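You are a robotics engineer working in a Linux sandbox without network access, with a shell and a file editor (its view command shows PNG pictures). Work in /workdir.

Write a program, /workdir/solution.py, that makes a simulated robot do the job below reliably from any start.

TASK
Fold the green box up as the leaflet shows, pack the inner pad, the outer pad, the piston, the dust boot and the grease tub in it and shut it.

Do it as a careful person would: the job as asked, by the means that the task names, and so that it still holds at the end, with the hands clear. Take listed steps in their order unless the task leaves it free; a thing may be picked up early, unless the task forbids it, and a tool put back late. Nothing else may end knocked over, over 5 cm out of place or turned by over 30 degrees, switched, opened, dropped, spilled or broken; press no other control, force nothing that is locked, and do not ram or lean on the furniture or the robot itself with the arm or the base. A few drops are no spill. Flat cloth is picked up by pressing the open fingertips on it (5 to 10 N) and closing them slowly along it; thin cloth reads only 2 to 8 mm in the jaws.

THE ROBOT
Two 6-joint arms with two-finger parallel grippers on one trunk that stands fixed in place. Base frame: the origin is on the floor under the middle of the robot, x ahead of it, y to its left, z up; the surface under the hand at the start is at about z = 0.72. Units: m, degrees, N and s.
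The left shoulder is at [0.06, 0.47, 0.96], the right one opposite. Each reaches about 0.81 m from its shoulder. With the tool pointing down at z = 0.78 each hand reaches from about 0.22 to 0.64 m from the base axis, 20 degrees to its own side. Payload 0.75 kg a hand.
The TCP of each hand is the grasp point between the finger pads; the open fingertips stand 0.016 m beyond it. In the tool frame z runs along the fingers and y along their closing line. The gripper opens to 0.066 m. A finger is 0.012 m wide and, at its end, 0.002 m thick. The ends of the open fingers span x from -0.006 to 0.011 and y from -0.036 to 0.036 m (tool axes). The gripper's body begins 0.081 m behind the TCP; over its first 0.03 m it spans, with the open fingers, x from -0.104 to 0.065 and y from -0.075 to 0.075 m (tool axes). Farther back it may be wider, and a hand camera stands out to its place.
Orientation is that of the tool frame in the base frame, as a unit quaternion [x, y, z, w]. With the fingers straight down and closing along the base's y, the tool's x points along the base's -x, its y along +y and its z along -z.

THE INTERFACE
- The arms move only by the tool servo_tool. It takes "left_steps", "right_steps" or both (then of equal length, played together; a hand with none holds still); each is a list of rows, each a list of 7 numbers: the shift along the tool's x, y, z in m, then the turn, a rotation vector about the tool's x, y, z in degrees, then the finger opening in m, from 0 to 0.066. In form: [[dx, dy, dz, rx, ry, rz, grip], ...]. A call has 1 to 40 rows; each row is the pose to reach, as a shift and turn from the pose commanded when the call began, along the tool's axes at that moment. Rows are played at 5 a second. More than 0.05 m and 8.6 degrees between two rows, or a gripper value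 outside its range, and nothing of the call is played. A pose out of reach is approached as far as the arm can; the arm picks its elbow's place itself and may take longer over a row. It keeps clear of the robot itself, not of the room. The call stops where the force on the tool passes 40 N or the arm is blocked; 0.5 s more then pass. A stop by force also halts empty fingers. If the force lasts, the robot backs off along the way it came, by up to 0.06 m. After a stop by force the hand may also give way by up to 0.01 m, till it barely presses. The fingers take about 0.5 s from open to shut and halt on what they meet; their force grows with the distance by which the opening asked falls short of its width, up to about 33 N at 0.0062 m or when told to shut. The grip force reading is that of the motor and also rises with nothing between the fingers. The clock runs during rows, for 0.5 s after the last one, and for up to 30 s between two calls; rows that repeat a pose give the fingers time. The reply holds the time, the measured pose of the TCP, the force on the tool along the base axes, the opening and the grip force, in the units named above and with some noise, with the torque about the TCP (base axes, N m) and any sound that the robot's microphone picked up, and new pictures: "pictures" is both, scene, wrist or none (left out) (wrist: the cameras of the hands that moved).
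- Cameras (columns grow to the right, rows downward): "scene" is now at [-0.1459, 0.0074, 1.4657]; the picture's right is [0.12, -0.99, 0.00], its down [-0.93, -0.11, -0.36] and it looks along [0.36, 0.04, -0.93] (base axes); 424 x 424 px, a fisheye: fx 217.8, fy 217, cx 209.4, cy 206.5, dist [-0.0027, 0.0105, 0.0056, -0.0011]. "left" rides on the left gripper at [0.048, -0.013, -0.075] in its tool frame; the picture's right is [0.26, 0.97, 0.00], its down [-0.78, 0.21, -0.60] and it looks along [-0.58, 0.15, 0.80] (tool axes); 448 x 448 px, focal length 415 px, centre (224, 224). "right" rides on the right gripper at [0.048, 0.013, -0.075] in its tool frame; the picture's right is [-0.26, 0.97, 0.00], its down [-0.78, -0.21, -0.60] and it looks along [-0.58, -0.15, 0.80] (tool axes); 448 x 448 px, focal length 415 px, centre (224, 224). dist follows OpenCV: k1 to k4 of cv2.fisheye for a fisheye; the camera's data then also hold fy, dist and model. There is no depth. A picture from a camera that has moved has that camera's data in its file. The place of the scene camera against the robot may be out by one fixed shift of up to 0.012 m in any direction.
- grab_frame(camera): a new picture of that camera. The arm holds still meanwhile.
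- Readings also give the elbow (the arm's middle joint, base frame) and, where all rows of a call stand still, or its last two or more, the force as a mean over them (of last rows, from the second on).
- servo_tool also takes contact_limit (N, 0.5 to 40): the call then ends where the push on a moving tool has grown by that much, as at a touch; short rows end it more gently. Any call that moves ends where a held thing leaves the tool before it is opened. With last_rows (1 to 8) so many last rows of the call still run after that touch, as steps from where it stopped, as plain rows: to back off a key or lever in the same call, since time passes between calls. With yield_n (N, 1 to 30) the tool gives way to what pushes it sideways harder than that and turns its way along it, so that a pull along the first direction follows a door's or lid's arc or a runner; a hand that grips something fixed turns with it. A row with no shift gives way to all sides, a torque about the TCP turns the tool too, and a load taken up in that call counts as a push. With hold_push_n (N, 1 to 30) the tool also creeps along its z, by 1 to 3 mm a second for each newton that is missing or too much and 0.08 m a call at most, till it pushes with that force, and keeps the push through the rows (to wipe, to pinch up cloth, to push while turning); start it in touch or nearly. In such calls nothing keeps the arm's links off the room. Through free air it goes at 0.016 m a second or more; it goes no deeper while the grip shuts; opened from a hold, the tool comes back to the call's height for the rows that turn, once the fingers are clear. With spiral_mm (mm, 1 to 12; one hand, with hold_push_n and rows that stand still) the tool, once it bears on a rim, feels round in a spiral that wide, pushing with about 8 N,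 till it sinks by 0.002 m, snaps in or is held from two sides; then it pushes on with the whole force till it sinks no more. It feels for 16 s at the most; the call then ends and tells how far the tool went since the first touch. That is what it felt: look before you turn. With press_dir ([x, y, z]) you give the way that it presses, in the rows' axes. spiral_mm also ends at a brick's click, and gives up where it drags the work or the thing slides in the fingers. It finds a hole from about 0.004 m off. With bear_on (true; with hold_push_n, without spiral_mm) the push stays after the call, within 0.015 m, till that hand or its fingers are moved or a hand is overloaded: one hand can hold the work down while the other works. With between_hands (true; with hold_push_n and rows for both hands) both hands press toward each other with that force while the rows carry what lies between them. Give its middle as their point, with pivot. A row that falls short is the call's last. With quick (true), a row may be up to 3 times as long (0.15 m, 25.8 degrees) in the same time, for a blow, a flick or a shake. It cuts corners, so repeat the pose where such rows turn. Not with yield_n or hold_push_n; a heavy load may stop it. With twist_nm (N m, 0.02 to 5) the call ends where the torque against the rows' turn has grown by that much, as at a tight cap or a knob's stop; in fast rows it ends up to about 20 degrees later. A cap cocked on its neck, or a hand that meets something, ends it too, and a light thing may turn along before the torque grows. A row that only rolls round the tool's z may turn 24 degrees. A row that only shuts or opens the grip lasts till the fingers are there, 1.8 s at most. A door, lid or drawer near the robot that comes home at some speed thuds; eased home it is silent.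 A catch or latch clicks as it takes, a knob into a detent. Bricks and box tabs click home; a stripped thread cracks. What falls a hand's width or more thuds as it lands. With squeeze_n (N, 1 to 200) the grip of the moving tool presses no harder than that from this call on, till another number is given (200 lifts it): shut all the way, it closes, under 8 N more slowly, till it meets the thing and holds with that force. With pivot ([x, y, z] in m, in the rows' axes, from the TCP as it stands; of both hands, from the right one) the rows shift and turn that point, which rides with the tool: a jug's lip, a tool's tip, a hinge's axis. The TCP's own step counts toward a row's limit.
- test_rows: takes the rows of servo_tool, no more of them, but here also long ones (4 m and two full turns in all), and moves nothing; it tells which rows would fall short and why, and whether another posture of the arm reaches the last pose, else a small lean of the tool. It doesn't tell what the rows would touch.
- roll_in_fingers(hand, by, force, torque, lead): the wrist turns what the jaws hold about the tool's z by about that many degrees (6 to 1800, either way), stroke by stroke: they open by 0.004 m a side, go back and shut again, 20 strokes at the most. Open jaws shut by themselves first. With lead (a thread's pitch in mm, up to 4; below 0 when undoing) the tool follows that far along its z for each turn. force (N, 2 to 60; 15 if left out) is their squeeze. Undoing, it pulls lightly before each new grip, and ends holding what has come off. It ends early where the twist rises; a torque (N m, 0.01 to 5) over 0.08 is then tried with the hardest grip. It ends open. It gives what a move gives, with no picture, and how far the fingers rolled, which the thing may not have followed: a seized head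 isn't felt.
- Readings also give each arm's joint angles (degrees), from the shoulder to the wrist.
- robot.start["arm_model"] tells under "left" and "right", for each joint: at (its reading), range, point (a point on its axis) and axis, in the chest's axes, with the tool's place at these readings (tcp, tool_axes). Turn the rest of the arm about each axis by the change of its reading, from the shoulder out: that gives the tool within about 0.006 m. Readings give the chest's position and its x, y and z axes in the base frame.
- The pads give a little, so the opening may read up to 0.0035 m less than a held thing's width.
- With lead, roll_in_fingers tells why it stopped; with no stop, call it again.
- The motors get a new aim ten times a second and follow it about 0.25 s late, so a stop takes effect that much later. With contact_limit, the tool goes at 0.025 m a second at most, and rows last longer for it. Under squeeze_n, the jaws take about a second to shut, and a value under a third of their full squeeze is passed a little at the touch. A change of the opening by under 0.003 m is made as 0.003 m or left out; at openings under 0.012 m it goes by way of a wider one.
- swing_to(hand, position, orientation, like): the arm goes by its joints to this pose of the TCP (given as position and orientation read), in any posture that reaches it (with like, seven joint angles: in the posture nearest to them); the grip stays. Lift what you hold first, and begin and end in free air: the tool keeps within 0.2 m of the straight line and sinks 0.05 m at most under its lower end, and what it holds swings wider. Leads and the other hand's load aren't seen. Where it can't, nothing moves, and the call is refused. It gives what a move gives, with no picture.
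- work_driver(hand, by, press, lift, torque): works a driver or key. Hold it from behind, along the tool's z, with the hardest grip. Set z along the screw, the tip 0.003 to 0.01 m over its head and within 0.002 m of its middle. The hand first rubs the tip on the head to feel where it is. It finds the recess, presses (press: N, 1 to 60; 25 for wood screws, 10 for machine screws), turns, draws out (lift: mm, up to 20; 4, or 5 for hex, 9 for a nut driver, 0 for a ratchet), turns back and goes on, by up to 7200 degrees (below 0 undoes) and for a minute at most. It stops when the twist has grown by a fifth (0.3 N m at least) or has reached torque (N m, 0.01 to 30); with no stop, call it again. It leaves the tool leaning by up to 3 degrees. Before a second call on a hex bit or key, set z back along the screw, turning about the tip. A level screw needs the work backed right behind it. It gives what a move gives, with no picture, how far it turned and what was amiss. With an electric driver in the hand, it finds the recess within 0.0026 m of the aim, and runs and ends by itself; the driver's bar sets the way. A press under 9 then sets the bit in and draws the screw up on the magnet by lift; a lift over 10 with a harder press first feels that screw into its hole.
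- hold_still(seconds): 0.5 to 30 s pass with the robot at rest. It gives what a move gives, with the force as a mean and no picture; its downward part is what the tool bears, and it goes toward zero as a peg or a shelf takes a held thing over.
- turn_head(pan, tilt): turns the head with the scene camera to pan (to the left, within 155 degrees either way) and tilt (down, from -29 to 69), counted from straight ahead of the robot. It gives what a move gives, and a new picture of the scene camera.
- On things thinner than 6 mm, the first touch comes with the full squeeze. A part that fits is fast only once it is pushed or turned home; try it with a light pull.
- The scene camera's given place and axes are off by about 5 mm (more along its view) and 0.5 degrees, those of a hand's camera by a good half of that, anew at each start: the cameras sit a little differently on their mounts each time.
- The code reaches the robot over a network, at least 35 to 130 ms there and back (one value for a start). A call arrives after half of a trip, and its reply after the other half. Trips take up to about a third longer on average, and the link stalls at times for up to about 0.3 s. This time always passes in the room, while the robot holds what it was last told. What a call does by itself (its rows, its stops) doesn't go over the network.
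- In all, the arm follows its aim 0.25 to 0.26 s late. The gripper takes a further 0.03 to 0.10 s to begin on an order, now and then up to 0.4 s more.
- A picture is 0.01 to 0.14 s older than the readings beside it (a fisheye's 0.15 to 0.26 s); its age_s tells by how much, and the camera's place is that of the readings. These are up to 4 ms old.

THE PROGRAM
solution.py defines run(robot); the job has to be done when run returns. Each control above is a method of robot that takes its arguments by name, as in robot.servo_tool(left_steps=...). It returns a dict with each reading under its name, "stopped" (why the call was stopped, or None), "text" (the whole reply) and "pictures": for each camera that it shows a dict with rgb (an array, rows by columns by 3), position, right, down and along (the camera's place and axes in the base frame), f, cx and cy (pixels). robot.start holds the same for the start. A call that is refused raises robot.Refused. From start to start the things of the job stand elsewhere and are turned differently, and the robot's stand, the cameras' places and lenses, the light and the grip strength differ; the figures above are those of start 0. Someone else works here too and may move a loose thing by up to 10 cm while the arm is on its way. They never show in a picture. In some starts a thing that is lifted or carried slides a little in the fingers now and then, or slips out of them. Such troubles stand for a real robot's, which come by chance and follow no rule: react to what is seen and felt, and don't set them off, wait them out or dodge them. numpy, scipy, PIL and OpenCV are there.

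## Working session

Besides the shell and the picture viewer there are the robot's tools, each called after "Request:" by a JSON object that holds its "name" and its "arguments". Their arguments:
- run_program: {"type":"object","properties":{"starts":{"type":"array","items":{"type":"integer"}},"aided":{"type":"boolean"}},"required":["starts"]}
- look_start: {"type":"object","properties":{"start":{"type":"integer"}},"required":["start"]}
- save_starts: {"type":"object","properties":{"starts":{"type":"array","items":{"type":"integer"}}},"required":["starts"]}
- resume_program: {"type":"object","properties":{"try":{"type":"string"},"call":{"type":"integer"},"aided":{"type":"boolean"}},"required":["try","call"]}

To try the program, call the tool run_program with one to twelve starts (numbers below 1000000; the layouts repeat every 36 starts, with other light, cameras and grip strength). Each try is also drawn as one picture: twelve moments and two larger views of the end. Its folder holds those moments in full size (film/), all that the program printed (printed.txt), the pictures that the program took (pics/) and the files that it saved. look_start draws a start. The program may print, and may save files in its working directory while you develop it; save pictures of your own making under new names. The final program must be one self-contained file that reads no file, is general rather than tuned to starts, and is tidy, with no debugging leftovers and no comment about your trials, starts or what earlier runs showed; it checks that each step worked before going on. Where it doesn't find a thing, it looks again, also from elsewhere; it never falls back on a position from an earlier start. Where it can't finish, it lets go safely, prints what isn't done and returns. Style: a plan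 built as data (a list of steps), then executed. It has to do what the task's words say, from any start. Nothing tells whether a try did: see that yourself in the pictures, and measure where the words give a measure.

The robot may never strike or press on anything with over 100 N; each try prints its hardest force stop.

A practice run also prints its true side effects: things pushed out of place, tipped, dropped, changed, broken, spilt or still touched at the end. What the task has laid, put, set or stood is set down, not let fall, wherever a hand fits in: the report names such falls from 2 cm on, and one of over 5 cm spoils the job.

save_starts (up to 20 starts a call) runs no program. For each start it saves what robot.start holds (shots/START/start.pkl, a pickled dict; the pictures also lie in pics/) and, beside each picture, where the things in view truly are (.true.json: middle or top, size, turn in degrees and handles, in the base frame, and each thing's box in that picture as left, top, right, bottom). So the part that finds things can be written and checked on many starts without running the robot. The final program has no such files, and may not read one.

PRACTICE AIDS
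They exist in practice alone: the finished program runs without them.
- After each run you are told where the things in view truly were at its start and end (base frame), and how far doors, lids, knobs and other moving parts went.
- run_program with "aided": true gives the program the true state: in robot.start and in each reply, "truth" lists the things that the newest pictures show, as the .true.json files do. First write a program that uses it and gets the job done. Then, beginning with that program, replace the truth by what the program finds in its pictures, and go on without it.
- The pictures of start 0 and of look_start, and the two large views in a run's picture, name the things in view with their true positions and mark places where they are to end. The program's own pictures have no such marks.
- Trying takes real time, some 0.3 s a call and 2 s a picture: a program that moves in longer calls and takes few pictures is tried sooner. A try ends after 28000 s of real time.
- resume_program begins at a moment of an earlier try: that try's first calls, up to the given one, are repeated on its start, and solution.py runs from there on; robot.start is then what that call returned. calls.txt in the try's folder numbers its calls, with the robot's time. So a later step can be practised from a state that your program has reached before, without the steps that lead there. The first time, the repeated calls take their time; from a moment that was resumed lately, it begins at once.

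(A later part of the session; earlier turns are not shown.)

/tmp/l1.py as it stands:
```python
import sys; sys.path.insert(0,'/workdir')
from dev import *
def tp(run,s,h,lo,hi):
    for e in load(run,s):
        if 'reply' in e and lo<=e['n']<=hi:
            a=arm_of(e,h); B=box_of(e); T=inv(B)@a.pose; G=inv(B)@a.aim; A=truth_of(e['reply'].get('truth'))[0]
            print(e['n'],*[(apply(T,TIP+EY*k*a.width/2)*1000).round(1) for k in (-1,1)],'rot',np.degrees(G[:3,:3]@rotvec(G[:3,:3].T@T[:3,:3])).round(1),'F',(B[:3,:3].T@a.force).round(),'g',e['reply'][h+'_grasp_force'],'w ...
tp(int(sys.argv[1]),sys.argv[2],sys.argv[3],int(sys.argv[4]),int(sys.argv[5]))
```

```bash
cd /workdir && cat src/p_lid.py src/q_parts.py
```

```text
# ---------------------------------------------------------------- shutting the lid
# One hand takes the lid over with shut fingers. The other holds the tray down, and later steers the flap in.

LID_HINGE, FLAP_HINGE, FLAP_EDGE = .1247, .2678, .3072
LID = ('back', 'lid', 'flap', 'wingL', 'wingR')


def lid_point(along, distance, swing):
    """A point of the lid's outer face; the back wall takes the first 90 degrees of the swing, and the lid's crease the rest."""
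    return apply(panel_frames({'back': min(swing, 90), 'lid': max(swing - 90, 0)})['lid'], (along, LID_HINGE + distance, 0))


def shut_fingers(room, point, R, toward):
    """The tool's pose with the fingertips' foremost corner, in a direction, at a point of the box."""
    ends = np.vstack([finger_end(0) * (1, s, 1) for s in (1, -1)]) @ R.T
    foremost = ends[ends @ toward > (ends @ toward).max() - .001].mean(0)
    return room.box @ frame(R, point - foremost * (0, 1, 1) - R @ TIP)


def lid_finger(room, point, tilt, lean, side, toward, force, step=.012, wait=0):
    R = tool_pose(np.zeros(3), turn(EY, lean) @ turn(EX, -tilt) @ -EZ, side * EX)[:3, :3]
    return Way(shut_fingers(room, point, R, toward), 0., room.box[:3, :3] @ toward * force, step, wait=wait)


def lid_lift_stroke(room, along, lean, side, goal=56):
    """The fingers' side bears on the corner between lid and flap and takes it up by friction, so that it stays off the table."""
    def at(swing, force, shift=(0, 0, 0), step=.012):
        return lid_finger(room, lid_point(along, FLAP_HINGE - LID_HINGE, swing) + (0, .0015, .001) + shift, 28, lean, side, -EY, force, step)

    stroke = [at(0, 0, (0, .035, .06), .025), at(0, 0, (0, .035, .005), .025), at(0, 4, step=.008)]
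    stroke += [at(swing, np.interp(swing, (0, 20, 45), (7, 5.5, 3))) for swing in np.linspace(0, goal, 9)]
    return stroke + [at(swing, 1, step=.02) for swing in (42, 30)] + [at(18, 0, (0, .01, 0)), at(18, 0, (0, .04, 0), .025)]


def swing_stroke(room, along, lean, side):
    """The fingers get under the lid and take it over, always drawing it outward a little, so that the back wall stands up first.
    In three parts: up to where the tray must be let go, down to where the flap is steered, and home."""
    def at(swing, distance, force, step=.012, wait=0, shift=(0, 0, 0)):
        tilt = np.interp(swing, (55, 110), (50, 28))
        return lid_finger(room, lid_point(along, distance, swing) + shift, tilt, lean, side, turn(EX, max(swing, 60)) @ EZ, force, step, wait)

    up = [at(9, .125, 0, .025, shift=(0, .065, .03)), at(9, .125, 0, .025, shift=(0, .05, 0))]
    up += [at(swing, np.interp(swing, (9, 55, 90), (.124, .118, .124)), np.interp(swing, (20, 60), (0, 1.5))) for swing in (9, 20, 30, 40, 50, 60, 70, 80, 90)]
    up += [at(100, .126, 2, wait=5), at(112, .128, 2), at(122, .09, 3), at(130, .05, 4.5), at(143, .052, 4.5)]
    down = [at(158, .055, 3.5, .005, 2)]
    home = [at(165, .057, 10, .003), at(172, .058, 14, .003, 2), at(180, .06, 16, .004, 3)]
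    return up, down, home + [Way(raised(home[-1].pose, .06), 0.)]


def lid_options(stroke_of, room):
    return [(abs(lean) / 15 + abs(along) * 10, stroke_of(room, along, lean, side)) for along in (0, -.03) for lean in LEANS[:5] for side in (1, -1)]


def steer_stroke(room, along, lean, side, swing=158.):
    """The fingers' side pushes the flap's edge in until it hangs over the tray, stays while the lid comes down, and leaves."""
    R = tool_pose(np.zeros(3), turn(EY, lean) @ turn(EX, 24 - 3 * side) @ -EZ, side * EX)[:3, :3]

    def at(y, z, force=0., step=.025):
        return Way(shut_fingers(room, vec(along, y, z), R, EY), 0., room.box[:3, :3] @ EY * force, step)

    return [at(-.108, .068), at(-.085, .066, 0, .008), at(-.072, .061, 4, .005), at(-.059, .057, 6, .005)], [at(-.085, .06, 0, .01), at(-.11, .11)]


def ridge_stroke(room, along, lean, side):
    """Shut fingers press the front wall down, and lean out of the flap's way."""
    def at(shift, force=(0, 0, 0), step=.025):
        way = lid_finger(room, vec(along, -.0735, .052) + shift, -45, lean, side, -EZ, 0, step)
        way.force = room.box[:3, :3] @ force
        return way

    return [at((0, -.03, .06)), at((0, 0, .008))], [at((0, 0, 0), step=.004), at((0, 0, 0), (0, 0, -18)), at((0, 0, 0), (0, 5, -18))], [at((0, 0, 0)), at((0, -.035, .015), step=.012)]


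def shut_lid(room, hand='left'):
    rig, helper = room.rig, OTHER[hand]
    toward, press, leave = room.best(helper, lid_options(ridge_stroke, room), FRONT_WALL, 'front wall')
    room.travel(helper, toward[0].pose, 0.)
    rig.follow(helper, toward[1:])
    rig.settle(helper)
    rig.follow(helper, press); sync(rig, room, 'ridge', helper)  # DEV
    lift = room.best(hand, lid_options(lid_lift_stroke, room), LID, 'lid')
    room.travel(hand, lift[0].pose, 0.)
    for a, b in ((1, 8), (8, 12), (12, 99)): rig.follow(hand, lift[a:b]); sync(rig, room, 'lift', hand)  # DEV
    room.angles.update(back=16, lid=3)
    swings = [(cost, parts) for cost, parts in lid_options(swing_stroke, room) if min(slack(rig.arm[hand].joints(way.pose)) for way in sum(parts, [])) > 8]
    up = room.best(hand, [(cost, parts[0]) for cost, parts in swings], LID, 'lid')
    down, home = next(parts[1:] for _, parts in swings if parts[0] is up)
    room.travel(hand, up[0].pose, 0.)
    for a, b in ((1, 7), (7, 13), (13, 14), (14, 99)): rig.follow(hand, up[a:b]); sync(rig, room, 'up', hand)  # DEV
    rig.follow(helper, leave); sync(rig, room, 'left', helper)  # DEV
    rig.follow(hand, down); sync(rig, room, 'down', hand)  # DEV
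    room.angles.update(back=90, lid=68)
    steer, away = room.best(helper, [(abs(lean) / 15 + abs(side - np.sign(rig.arm[helper].aim[:3, 1] @ room.box[:3, 0])), steer_stroke(room, 0, lean, side)) for lean in LEANS[:5] for side in (1, -1)], LID + FRONT_WALL, 'flap')
    rig.follow(helper, steer[:1])
    rig.settle(helper)
    for k in (1, 2, 3): rig.follow(helper, steer[k:k + 1]); sync(rig, room, 'steer', helper)  # DEV
    for k in (0, 1): rig.follow(hand, home[k:k + 1]); sync(rig, room, 'home', hand)  # DEV
    rig.follow(helper, away); sync(rig, room, 'away', helper)  # DEV
    for k in (2, 3): rig.follow(hand, home[k:k + 1]); sync(rig, room, 'home', hand)  # DEV
    for h in HANDS: room.park(h)
    room.angles.update(back=88, lid=92, flap=88)
    rig.look('scene'); sync(rig, room, 'END')  # DEV


# ---------------------------------------------------------------- moving the parts
# A grasp is the tool's pose in the part's axes. The part is set down level, so it leans there as it did when it was picked up.

def grasps(part):
    """The ways to take a part across its width, each with a cost."""
    for yaw in range(0, 360, 15):
        askew = 0 if part.round else abs(wrap(2 * yaw) / 2)
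        for lean in (0, 10, -10, 20, -20, 28, -28, 35, -35, 41, -41) if askew < 20 else ():
            for tilt in (0, 6, -6):
                R = turn(EZ, yaw) @ turn(EX, tilt) @ turn(EY, lean)
                height = max(.003, part.height - .017) + .005 * abs(R[2, 0]) + .02 * abs(R[2, 1])
                middle = vec(0, 0, .65 * part.height) - R[:, 2] * (.65 * part.height - height) / R[2, 2]
                yield abs(lean) / 15 + abs(tilt) / 4 + askew / 5, tool_pose(middle, -R[:, 2], R[:, 1])


def pick_stroke(part, pose, grasp):
    """From where the camera sees the part between the open fingers, down round it, and up with it."""
    down, opening = pose @ grasp, min(WIDE, 2 * part.half[1] + .018)
    return [Way(down @ frame(p=(.025, 0, -.055)), WIDE), Way(raised(down, .03), opening), Way(down, opening, step=.008), Way(raised(down, .045), 0., step=.015, width=2 * part.half[1])]


def put_stroke(part, pose, grasp, over):
    down, width = pose @ grasp, 2 * part.half[1]
    return [Way(raised(down, height), 0., step=step, width=width + more) for height, step, more in ((over, .025, 0), (.015, .015, 0), (0, .004, .005))]


def choose_move(room, name, places, over):
    """The hand, the grasp and the place with which a part is best moved. places gives the poses that it may have, each with a cost."""
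    part, start, best = PARTS[name], room.parts[name], (np.inf, None)
    options = sorted(grasps(part), key=lambda option: option[0])
    for hand in HANDS:
        room.park(hand)
    for hand in sorted(HANDS, key=lambda hand: np.linalg.norm(SHOULDER[hand] - start[:3, 3])):
        picks = [(cost + room.choose(hand, [(0, pick_stroke(part, start, grasp))], (name,), room=.008)[0], grasp) for cost, grasp in options if cost < best[0]]
        for cost, grasp in sorted(picks, key=lambda pick: pick[0])[:12]:
            if cost < best[0]:
                room.load[hand] = part.balls(inv(grasp))
                more, stroke = room.choose(hand, [(extra, put_stroke(part, pose, grasp, over)) for extra, pose in places(hand, grasp) if cost + extra < best[0]], (name,), room=.006)
                room.load[hand] = NO_LOAD
                if cost + more < best[0]:
                    best = (cost + more, hand, grasp, stroke[-1].pose @ inv(grasp))
    if best[1] is None:
        raise Trouble(f'no hand can move the {name}')
    print(name, best[1], 'cost %.2f' % best[0], 'z', (start @ best[2])[:3, 2].round(2), start[:2, 3].round(3), '->', best[3][:2, 3].round(3), round(yaw_of(best[3])))  # DEV
    return best[1:]


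def find_again(room, name):
    """Looks for a part that is not where it was, first round that place and then over the whole bench."""
    place = room.parts[name][:2, 3]
    hand = min(HANDS, key=lambda hand: np.linalg.norm(SHOULDER[hand][:2] - place))
    nearby = [(hand, (*(place + share * (SHOULDER[hand][:2] - place)), height), place) for share, height in ((.2, 1.), (.05, 1.06))]
    for hand, eye, target in [*nearby, *OVERVIEW, *FURTHER_VIEWS]:
        view = look_at(room, hand, vec(*eye), vec(*target, TABLE))
        pose, score = PARTS[name].find(view, target, .2) if view else (None, 0)
        if score > SURE:
            room.parts[name] = pose
            return
    raise Trouble(f'the {name} is not in sight')


def holds(room, hand, part):
    return room.rig.arm[hand].width > (.4 if part.tone == 'dark' and part.round else .8) * 2 * part.half[1]


def pick(room, hand, name, grasp):
    """Takes a part up. Gives the grasp that it then has."""
    rig, part, known = room.rig, PARTS[name], room.parts[name]
    room.travel(hand, pick_stroke(part, known, grasp)[0].pose, WIDE)
    pose, score = part.find(rig.look(hand), known[:2, 3], .025, known[2, 3])
    print('look', name, round(score, 2), pose is not None and ((pose - known)[:2, 3] * 1000).round(1))  # DEV
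    if score < .5 or not part.round and abs(wrap(2 * (yaw_of(pose) - yaw_of(known)))) > 20:
        find_again(room, name)
        raise Trouble(f'the {name} had been moved')
    if part.round or abs(wrap(yaw_of(pose) - yaw_of(known))) > 90:
        pose = pose @ frame(turn(EZ, yaw_of(known) - yaw_of(pose) if part.round else 180))
    room.parts[name] = pose
    _, near, down, up = pick_stroke(part, pose, grasp)
    rig.follow(hand, [near])
    rig.settle(hand)
    if not rig.follow(hand, [down]):
        raise Trouble(f'the fingers do not get round the {name}')
    rig.settle(hand, .0015, 2)
    rig.follow(hand, [Way(down.pose, 0., wait=6)], squeeze_n=part.squeeze)
    sync(rig, room, 'grip', hand)  # DEV
    rig.carrying, room.load[hand] = True, part.balls(inv(grasp))
    del room.parts[name]
    lifted = rig.follow(hand, [up])
    sync(rig, room, 'up', hand)  # DEV
    return lifted and holds(room, hand, part)


def move_part(room, name, places, over):
    """Moves a part to the best of some places, and sees that it is there."""
    rig, part = room.rig, PARTS[name]
    hand, grasp, goal = choose_move(room, name, places, over)
    arm = rig.arm[hand]
    above, *down = put_stroke(part, goal, grasp, over)
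    try:
        if not pick(room, hand, name, grasp):
            raise Trouble(f'the {name} slipped from the fingers')
        room.travel(hand, above.pose)
        rig.settle(hand, .002, 2)
        if not holds(room, hand, part):
            raise Trouble(f'the {name} slipped from the fingers')
        rig.follow(hand, down[:1])
        rig.settle(hand, .0015, 2)
        rig.follow(hand, [Way(down[1].pose, 0., -3 * EZ, down[1].step, wait=2)])
        sync(rig, room, 'down', hand)  # DEV
    finally:
        if rig.carrying:
            below = (arm.pose @ inv(grasp))[:2, 3]
            room.parts[name] = frame(goal[:3, :3], (*below, goal[2, 3]))
            rig.carrying, room.load[hand] = False, NO_LOAD
    opening = max(arm.width + .006, 2 * part.half[1] + .005)
    rig.follow(hand, [Way(arm.aim, opening, wait=3), Way(raised(arm.aim, .02), opening, step=.008), Way(above.pose, opening)], squeeze_n=200)
    view = look_from(room, hand, [(k, raised(down[1].pose @ frame(p=(.025, 0, -.055)), over + .02 * k)) for k in range(3)])
    pose, score = part.find(view, goal[:2, 3], .025, goal[2, 3]) if view else (None, 0)
    print('put', name, round(score, 2), pose is not None and (((pose - goal)[:2, 3] * 1000).round(1), round(wrap(yaw_of(pose) - yaw_of(goal)))))  # DEV
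    if score > .5:
        room.parts[name] = pose
    else:
        find_again(room, name)


def work_area(room):
    """How far each place of the bench is from where the box, or a finger beside it, will be."""
    poses = [room.box] + [stage_pose(stage) for stage in STAGES]
    solids = [block(stage_pose('front'), (-.06, -.22, 0), (.06, 0, CARD))]
    for A, B, stage in zip(poses, poses[1:], STAGES):
        frames = panel_frames(dict.fromkeys(STAGES[stage][1], 90))
        for s in np.linspace(0, 1, 7):
            solids += [block(blend(A, B, s) @ frames[name], (*outline.min(0), 0), (*outline.max(0), CARD)) for name, (_, _, _, outline) in PANELS.items()]
    return distances(room.bench.places.reshape(-1, 3), solids).reshape(room.bench.top.shape)


def set_aside(room, name):
    """Moves a part out of the way of the folding, if it lies in that."""
    part, bench, clear = PARTS[name], room.bench, work_area(room)
    rim = np.array(part.layers[0][0]) / 1000

    def least(field, spots, yaw):
        points = spots[..., None, :2] + rim @ turn(EZ, yaw)[:2, :2].T
        return sample(field.astype(np.float32), (points - bench.CORNER[:2])[..., ::-1] / bench.CELL).min(-1)

    def in_the_way():
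        return least(clear, room.parts[name][:3, 3], yaw_of(room.parts[name])) < .022

    others = distances(bench.places.reshape(-1, 3), [PARTS[other].solid(pose) for other, pose in room.parts.items() if other != name])
    bare = ndimage.distance_transform_edt(bench.bare & (bench.places[..., 0] > .2)) * bench.CELL
    free = np.min([clear - .014, others.reshape(clear.shape) - .004, bare], 0)
    spots = bench.places[::2, ::2][free[::2, ::2] > .03]
    yaws = range(0, 360, 30 if part.round else 15)
    spare = np.array([least(free, spots, yaw) for yaw in yaws])

    def places(hand, grasp):
        reach = np.linalg.norm((spots - SHOULDER[hand])[:, :2], axis=1)
        costs = 2 * np.linalg.norm(spots - room.parts[name][:3, 3], axis=1) + 15 * np.maximum(0, reach - .53) + 50 * np.maximum(0, .028 - spare)
        costs[spare < .016] = np.inf
        return [(costs[j, k], frame(turn(EZ, yaws[j]), spots[k])) for j in range(len(yaws)) for k in np.argsort(costs[j])[:150:5]]

    if in_the_way():
        move_part(room, name, places, .045)
        if in_the_way():
            raise Trouble(f'the {name} is still in the way')


def in_tray(room, name):
    x, y, z = apply(inv(room.box), PARTS[name].balls(room.parts[name])[:, :3]).T
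    return np.abs(x).max() < .087 and -.054 < y.min() and y.max() < .064


def pack(room, name, slot):
    """Sets a part down in the tray, at about a place of its floor."""
    def places(hand, grasp):
        return [(np.hypot(dx, dy) * 150, room.box @ frame(turn(EZ, yaw), (slot[0] + dx, slot[1] + dy, CARD)))
                for dx in (0, -.004, .004) for dy in (0, -.004, .004) for yaw in range(0, 360, 15 if PARTS[name].round else 180)]

    if not in_tray(room, name):
        confirm(room)
        move_part(room, name, places, .065)
        if not in_tray(room, name):
            raise Trouble(f'the {name} does not lie clear of the walls')
```

```bash
cd /workdir && python3 /tmp/l1.py 66 0 right 377 392 sideL fearL bearL | cut -c1-200;  python3 /tmp/l1.py 66 0 right 426 431 sideL fearL bearL | cut -c1-200; sed -n 386,392p runs/066_start0/calls.txt; for s in 0 7 17 29; do grep -A8 'stand the .* | call' runs/066_start$s/printed.txt | grep '^side\|fit' | cut -c1-120; done
```

```text
377 [-96.4 -35.5  31.7] [-106.7  -36.1   32.8] rot [-0.  -0.1 -0.2] F [ -6. -10.   6.] g 10.5 w 10.4 0.0 {'sideL': 82.9, 'fearL': 172.0, 'bearL': 87.8}
378 [-73.7 -81.4  84.9] [-122.   -84.6   89.7] rot [0.2 0.  0.1] F [-3. -2. -8.] g 0.0 w 48.6 48.5 {'sideL': 80.0, 'fearL': 89.0, 'bearL': 87.8}
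379 [ -4.1 -75.8  92.9] [ -22.3 -139.3   92. ] rot [ 0.3 -0.1 -0.6] F [-14. -18.   1.] g 0.0 w 66.0 66.0 {'sideL': 80.0, 'fearL': 89.0, 'bearL': 87.8}
381 [  55.6 -380.3  257.7] [  -7.6 -361.2  258. ] rot [ 0.7 -0.6 72.3] F [15.  7.  2.] g 0.1 w 66.0 66.0 {'sideL': 80.0, 'fearL': 89.0, 'bearL': 87.8}
382 [ -81.2 -560.4  312.5] [ -82.6 -494.4  312.7] rot [ 0.2 -0.7  0.4] F [12.  1.  3.] g 0.1 w 66.0 66.0 {'sideL': 80.0, 'fearL': 89.0, 'bearL': 87.8}
383 [ -82.5 -560.9  311.7] [ -83.8 -494.9  311.9] rot [ 0.2 -0.6  0.3] F [11.  1.  4.] g 0.1 w 66.0 66.0 {'sideL': 80.0, 'fearL': 89.0, 'bearL': 87.8}
384 [ -83.1 -561.   311.4] [ -84.4 -495.   311.6] rot [ 0.2 -0.5  0.2] F [10.  2.  2.] g 0.1 w 66.0 66.0 {}
385 [ -83.3 -561.1  311.3] [ -84.5 -495.1  311.5] rot [ 0.2 -0.5  0.2] F [8. 1. 1.] g 0.1 w 66.0 66.0 {}
386 [ -84.  -561.2  311.5] [ -85.2 -495.2  311.7] rot [ 0.2 -0.5  0.2] F [6. 1. 1.] g 0.0 w 66.0 66.0 {'sideL': 80.0, 'fearL': 89.0, 'bearL': 87.8}
388 [ -84.2 -561.3  311.4] [ -85.4 -495.3  311.6] rot [ 0.2 -0.4  0.2] F [6. 2. 1.] g 0.0 w 66.0 66.0 {'sideL': 80.0, 'fearL': 89.0, 'bearL': 87.8}
389 [-132.2  -40.8   87. ] [-132.2  -40.8   87. ] rot [ 0.2  0.3 -0. ] F [ -6. -18.   2.] g 22.5 w 0.0 0.0 {'sideL': 80.0, 'fearL': 89.0, 'bearL': 87.8}
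390 [-131.8  -37.9   83.9] [-131.8  -37.9   83.9] rot [ 0.4 -0.   0.1] F [ 1.  2. -6.] g 22.6 w 0.0 0.0 {'sideL': 75.7, 'fearL': 89.0, 'bearL': 87.8}
391 [-175.7   10.6   81.1] [-142.8   66.    95.5] rot [0.2 0.1 0.1] F [ -6. -23.   3.] g 0.1 w 66.0 66.0 {'sideL': 75.7, 'fearL': 89.0, 'bearL': 87.8}
427 [ -92.6 -557.7  311.9] [ -92.1 -491.7  312.3] rot [ 0.3 -0.5 -0.1] F [6. 1. 0.] g 0.1 w 66.0 66.0 {'sideL': 77.2, 'fearL': 88.9, 'bearL': 87.7}
428 [-132.2  -37.    84.6] [-132.2  -37.    84.6] rot [ 0.4  0.4 -0.3] F [ -7. -17.   3.] g 26.3 w 0.0 0.0 {'sideL': 77.2, 'fearL': 88.9, 'bearL': 87.7}
429 [-130.4  -38.    83.1] [-130.4  -38.    83.1] rot [ 0.4 -0.1 -0.1] F [-1. -4. -8.] g 26.0 w 0.0 0.0 {'sideL': 88.8, 'fearL': 88.9, 'bearL': 87.7}
430 [-165.    -2.5   93.6] [-117.7   33.9  121.7] rot [-0.1 -0.2  0.3] F [ 7. 17. -5.] g 0.0 w 66.0 66.0 {'sideL': 88.8, 'fearL': 88.9, 'bearL': 87.7}
386 758.9 s servo_tool
387 759.1 s grab_frame
388 761.8 s servo_tool
389 766.4 s servo_tool
390 770.0 s servo_tool
391 772.1 s servo_tool
392 772.2 s grab_frame
sideL right [ 0.17 -0.   -0.98] cost 0.05 slack 19 gap 21 q [ 70.  44.  69. -14.  63.  76.]
392  fit 240 0.88 moved -2 1 1.0 err -6 2 0.2 sideL 76(76) 129/142 
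398  fit 179 0.81 moved -1 -0 0.2 err -7 1 0.4  
sideR right [ 0.    0.53 -0.85] cost 3.82 slack 9 gap 17 q [  46.   56.   51.   25.   51. -146.]
510  fit 147 0.92 moved -2 1 0.1 err -7 3 0.1 sideR 92(92) 122/133 
377  fit 176 0.68 moved 6 -0 -0.1 err 6 -1 0.6  
sideR right [ 0.    0.53 -0.85] cost 3.61 slack 10 gap 17 q [  43.   55.   52.   32.   56. -148.]
492  fit 121 0.76 moved 1 0 -0.2 err 7 -1 0.3 sideR 92(92) 115/152 
sideL right [ 0.17  0.   -0.98] cost 0.05 slack 20 gap 21 q [ 68.  43.  70. -11.  63.  73.]
321  fit 225 0.85 moved -1 0 0.3 err -5 4 0.2 sideL 92(92) 113/132 
sideR right [ 0.01  0.53 -0.85] cost 3.46 slack 10 gap 16 q [  45.   55.   55.   28.   50. -147.]
454  fit 135 0.83 moved -1 1 -0.0 err -5 3 0.2 sideR 89(89) 120/144 
```

```bash
cd /workdir && cat src/e_fit.py; grep -n 'def visible_rim' -A32 src/d_see.py; grep -n 'def look_from' -A22 src/h_survey.py
```

```text
# ---------------------------------------------------------------- the fingers in their own camera

CAMERA = {'left': frame(Rotation.from_rotvec([-31.17, -23.97, 72.38], degrees=True).as_matrix(), (.048, -.013, -.0745)),
          'right': frame(Rotation.from_rotvec([-25.65, -33.36, 100.75], degrees=True).as_matrix(), (.048, .013, -.0745))}
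TIP = vec(.003, 0, .016)
WIDE = .066


def nudge(x):
    """The small motion with shift x[:3] and rotation vector x[3:]."""
    return frame(cv2.Rodrigues(np.asarray(x[3:6], float))[0], x[:3])


def finger_corners(side, width):
    return np.array([(x, side * (width / 2 + y), z) for z, xs, ys in ((.016, (-.002, .0076), (0, .003)), (-.045, (-.025, .029), (.005, .029)))
                     for x in xs for y in ys])


def finger_mask(view, mount, width, margin=4):
    mask = np.zeros(view.light.shape, np.uint8)
    for side in (-1, 1):
        uv = view.pixels(apply(inv(mount), finger_corners(side, width)))
        cv2.fillConvexPoly(mask, cv2.convexHull(np.round(uv).astype(np.int32)), 1)
    return cv2.dilate(mask, np.ones((2 * margin + 1,) * 2)).astype(np.float32)


def find_mount(hand, views):
    """Where the camera sits on the hand, from the outline of the open fingers in its pictures."""
    rows = []
    for s in (-1, 1):
        a, b, c = vec(-1.9, s * 33, 16), vec(7.6, s * 33, 16), vec(7.6, s * 36.4, 16)
        for start, way, spread in ((a, vec(-.364, s * .102, -1), np.linspace(1.5, 30, 20)), (a, b - a, np.linspace(.2, .8, 8)),
                                   (c, vec(.204, s * .425, -1), np.linspace(1.5, 14, 12))):
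            rows += [(start + way * t, way, vec(2.5, s * 37, -5)) for t in spread]
    points, ways, middles = (np.array(column) / 1000 for column in zip(*rows))
    light = np.percentile([v.light for v in views], 75, axis=0).astype(np.float32)
    spread, x = vec(.0025, .0025, .0025, .003, .003, .003), np.zeros(6)

    def seen(P, x):
        return views[0].pixels(apply(inv(CAMERA[hand] @ nudge(x)), P))

    for reach in (35, 25, 12, 6, 3, 3):
        uv = seen(points, x)
        normal = (seen(points + .01 * ways, x) - uv)[:, ::-1] * (1, -1)
        normal *= (np.sign((normal * (uv - seen(middles, x))).sum(1)) / np.linalg.norm(normal, axis=1))[:, None]
        steps = np.arange(-reach - 2, reach + 2.1, .25)
        profile = sample(light, uv[:, None] + normal[:, None] * steps[:, None])
        dark, bright = profile[:, :-16], profile[:, 16:]
        score = (profile[:, 10:-6] - profile[:, 6:-10]) / (dark + 15) * (dark < 55) * (bright > 1.5 * dark + 8)
        slope = (profile[:, 10:-6] - profile[:, 6:-10]) * (score > .5 * score.max(1, keepdims=True))
        offset, found = steps[8:-8][slope.argmax(1)], score.max(1) > .15
        J = np.array([((seen(points, x + 1e-5 * e) - uv) * normal).sum(1) / 1e-5 for e in np.eye(6)]).T
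        x = x + robust_step(J[found], offset[found], max(.5, reach / 5), np.diag(spread ** -2), -x)[0]
    return CAMERA[hand] @ nudge(x)


def robust_step(J, error, scale, prior, pull):
    """A least squares step that discounts outliers; the prior pulls toward the step pull. Also gives the weighted normal matrix."""
    step = np.zeros(J.shape[1])
    for k in (3, 2, 1, 1, 1):
        weight = 1 / (1 + ((error - J @ step) / (k * scale)) ** 2) / (3 * scale ** 2)
        H = J.T @ (J * weight[:, None])
        step = np.linalg.solve(H + prior, J.T @ (weight * error) + prior @ pull)
    return step, H


# ---------------------------------------------------------------- fitting the box to pictures

def rim_slopes(view, box_to_camera, angles, loose):
    """The rim points that a camera should see: their panels, pixels and normals, and how each moves along its normal
    with the box's pose, with the loose folds and with the camera's pose."""
    frames = panel_frames(angles)
    panel, P, uv, normal = visible_rim(view, box_to_camera, frames)
    G = np.stack([((view.pixels(P + 1e-5 * e) - uv) * normal).sum(1) / 1e-5 for e in np.eye(3)], 1)
    Pb, Gb = apply(inv(box_to_camera), P), G @ box_to_camera[:3, :3]
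    columns = [Gb, np.cross(Pb, Gb)]
    for name in loose:
        parent, point, axis, _ = PANELS[name]
        columns.append(np.cross(Pb - apply(frames[parent], point), Gb) @ (frames[parent][:3, :3] @ axis) * CARRIES[name][panel])
    return panel, uv, normal, np.column_stack([*columns, -G, -np.cross(P, G)])


def prior_of(loose, box_spread=(.006, 3.), camera_spread=(.0012, .25)):
    """How firmly the box's pose, the loose folds and the camera's pose are known beforehand."""
    shift, yaw = box_spread
    spread = [shift, shift, .0004, .002, .002, np.radians(yaw), *np.radians(list(loose.values()))]
    return np.diag(np.array(spread + [camera_spread[0]] * 3 + [np.radians(camera_spread[1])] * 3) ** -2.)


class Fit:
    """The box's pose, its loose folds (each given with its spread) and a small correction of the camera, fitted to the edges
    in a picture. What the folds in but carry is left out."""

    def __init__(self, view, pose, angles=(), loose=(), but=(), reaches=(12, 8, 5, 3, 3), **spreads):
        self.pose, self.angles, self.camera, loose = pose, dict(angles), view.pose, dict(loose)
        prior = prior_of(loose, **spreads)
        total, used = np.zeros(len(prior)), ~np.any([np.zeros(len(NAMES))] + [CARRIES[name] for name in but], 0)
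        for reach in reaches:
            panel, uv, normal, J = rim_slopes(view, inv(self.camera) @ self.pose, self.angles, loose)
            offset, found = green_edges(view, uv, normal, reach if view.dist is None else max(2, reach / 3))
            found &= used[panel]
            step, self.information = robust_step(J[found], offset[found], max(.5, reach / 4), prior, -total)
            total += step
            self.pose, self.camera = self.pose @ nudge(step[:6]), self.camera @ nudge(step[-6:])
            for name, change in zip(loose, step[6:]):
                self.angles[name] = self.angles.get(name, 0.) + np.degrees(change)
        self.panel, self.close = panel[used[panel]], (found & (np.abs(offset - J @ step) < 1.2))[used[panel]]
        self.count, self.share = self.close.sum(), self.close.sum() / max(len(self.close), 1)
        self.doubt = np.sqrt(np.diag(np.linalg.inv(self.information + prior)))


def find_angle(view, box_to_camera, angles, name, low, high):
    """The angle of a fold at which the rim of what it carries fits a picture best."""
    def match(angle):
        panel, _, uv, normal = visible_rim(view, box_to_camera, panel_frames({**angles, name: angle}))
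        own = CARRIES[name][panel]
        return (green_edges(view, uv[own], normal[own], 2.5)[1] - .4).sum()
    return max(np.arange(low, high + 1, 2.5), key=match)


def find_box(view, angles=(), guess=None, reach=.35, turns=180):
    """The box's pose as one picture has it, by a search over places and turns, and how well it matches."""
    cell, frames = .004, panel_frames(dict(angles))
    guess = frame(p=(.4, .15, TABLE)) if guess is None else guess
    half, size = int((reach + .33) / cell), int(.33 / cell)
    x, y = np.meshgrid(*[guess[k, 3] + cell * np.arange(-half, half + 1) for k in (0, 1)])
    P = apply(inv(view.pose), np.stack([x, y, np.full(x.shape, TABLE + CARD)], -1))
    uv = view.pixels(P)
    known = view.inside(uv) & (P[..., 2] > .02) & (sample(view.hidden, uv) < .5)
    red, blue = sample(view.rgb[..., 0], uv), sample(view.rgb[..., 2], uv)
    green = sample(view.share, uv) > .18
    evidence = (known * (green - 1. * (~green & (red > 1.25 * blue + 5)))).astype(np.float32)
    eye = view.pose[:3, 3] - guess[:3, 3]
    corners = [apply(frames[name], np.pad(outline, ((0, 0), (0, 1)))) for name, (_, _, _, outline) in PANELS.items()]
    best = (-np.inf, None)
    for yaw in yaw_of(guess) + np.arange(-turns, turns + .1, 3 if turns > 45 else 1.5):
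        shape = np.zeros((2 * size + 1,) * 2, np.uint8)
        for points in (points @ turn(EZ, yaw).T for points in corners):
            shadow = points + (points - eye) * points[:, 2:] / (eye[2] - points[:, 2:])
            cv2.fillPoly(shape, [np.round((shadow[:, :2] / cell + size) * 16).astype(np.int32)], 1, shift=4)
        match = cv2.matchTemplate(evidence, shape.astype(np.float32), cv2.TM_CCORR) / shape.sum()
        row, column = np.unravel_index(match.argmax(), match.shape)
        if match[row, column] > best[0]:
            best = (match[row, column], frame(turn(EZ, yaw), (x[0, column + size], y[row + size, 0], TABLE)))
    return best[1], best[0]


def yaw_of(T):
    return np.degrees(np.arctan2(T[1, 0], T[0, 0]))


121:def visible_rim(view, box_to_camera, frames):
122-    """The rim points at which the camera should see the green end: their panels, their places in camera axes,
123-    their pixels, and the directions in the picture away from the green."""
124-    to_camera = np.array([box_to_camera @ frames[name] for name in NAMES])
125-    eye = np.array([inv(T)[2, 3] for T in to_camera])
126-    index, level = np.tile(np.arange(len(RIM_PANEL)), 2), np.repeat((0., CARD), len(RIM_PANEL))
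127-    panel = RIM_PANEL[index]
128-    R = to_camera[panel, :3, :3]
129-    P = np.einsum('nij,nj->ni', R, np.column_stack([RIM_POINT[index], level])) + to_camera[panel, :3, 3]
130-    along = np.einsum('nij,nj->ni', R[:, :, :2], RIM_NORMAL[index, ::-1] * (-1, 1))
131-    near, uv = (eye[panel] - level) * (level - CARD / 2) > 0, view.pixels(P)
132-    keep = (P[:, 2] > .03) & view.inside(uv) & (sample(view.hidden, uv) < .5)
133-    panel, P, uv, along, near, cut = (a[keep] for a in (panel, P, uv, along, near, RIM_CUT[index]))
134-    normal = (view.pixels(P + 1e-4 * along) - uv)[:, ::-1] * (1, -1)
135-    normal /= np.maximum(np.linalg.norm(normal, axis=1, keepdims=True), 1e-9)
136-    hit, face = (a.reshape(2, -1) for a in cast(to_camera, view.rays(np.vstack([uv - 2.5 * normal, uv + 2.5 * normal]))))
137-    green, beyond = np.where(face[0], hit, hit[::-1])
138-    keep = (face[0] != face[1]) & np.where(near, (green == panel) & ((beyond < 0) | cut & (beyond == panel)), cut & (beyond == panel) & (green != panel))
139-    return panel[keep], P[keep], uv[keep], (normal * np.where(face[0], 1, -1)[:, None])[keep]
140-
141-
142-def green_edges(view, uv, normal, reach):
143-    """How far along each normal the green ends, and whether such an edge was found."""
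144-    steps = np.arange(-reach - 2, reach + 2.01, .5)
145-    line = uv[:, None] + normal[:, None] * steps[:, None]
146-    green, share, hidden = sample(view.green, line), sample(view.share, line), sample(view.hidden, line)
147-    inner, outer = green[:, :-8], green[:, 8:]
148-    at = steps[4:-4]
149-    fall = (green[:, 3:-5] - green[:, 5:-3]) / (inner + 4)
150-    good = (share[:, :-8] > .16) & (outer < .55 * inner) & (hidden[:, 8:] < .5) & (hidden[:, :-8] < .5) & view.inside(line[:, 4:-4])
151-    score = np.where(good, fall * np.exp(-.7 * (at / reach) ** 2), 0)
152-    k = np.clip(score.argmax(1), 1, len(at) - 2)
153-    rows = np.arange(len(uv))
24:def look_from(room, hand, options):
25-    """A picture from the best of some poses, each given with a cost; None if the hand gets to none of them."""
26-    stroke = room.choose(hand, [(cost, [Way(pose, WIDE)]) for cost, pose in options], None, room=.025)[1]
27-    if stroke is None:
28-        return None
29-    try:
30-        room.travel(hand, stroke[0].pose, WIDE)
31-    except Trouble:
32-        return None
33-    return room.rig.look(hand)
34-
35-
36-def look_at(room, hand, eye, target, roll=0):
37-    """A picture of a point from about a place, with the wrist rolled about so far."""
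38-    arm, options = room.rig.arm[hand], []
39-    if room.rig.arm[OTHER[hand]].aim[1, 3] * SIDE[hand] > -.3:
40-        room.park(OTHER[hand])
41-    for back in (0, .2, .4):
42-        for pose in camera_poses(hand, eye + back * (SHOULDER[hand] + (.25, 0, .15) - eye), target, 12):
43-            q = arm.joints(pose)
44-            if slack(q) > 4 and q[4] > 12:
45-                options.append((5 * back + abs(q[5] - roll) / 60 + abs(q[3]) / 120, pose))
46-    return look_from(room, hand, options)
```

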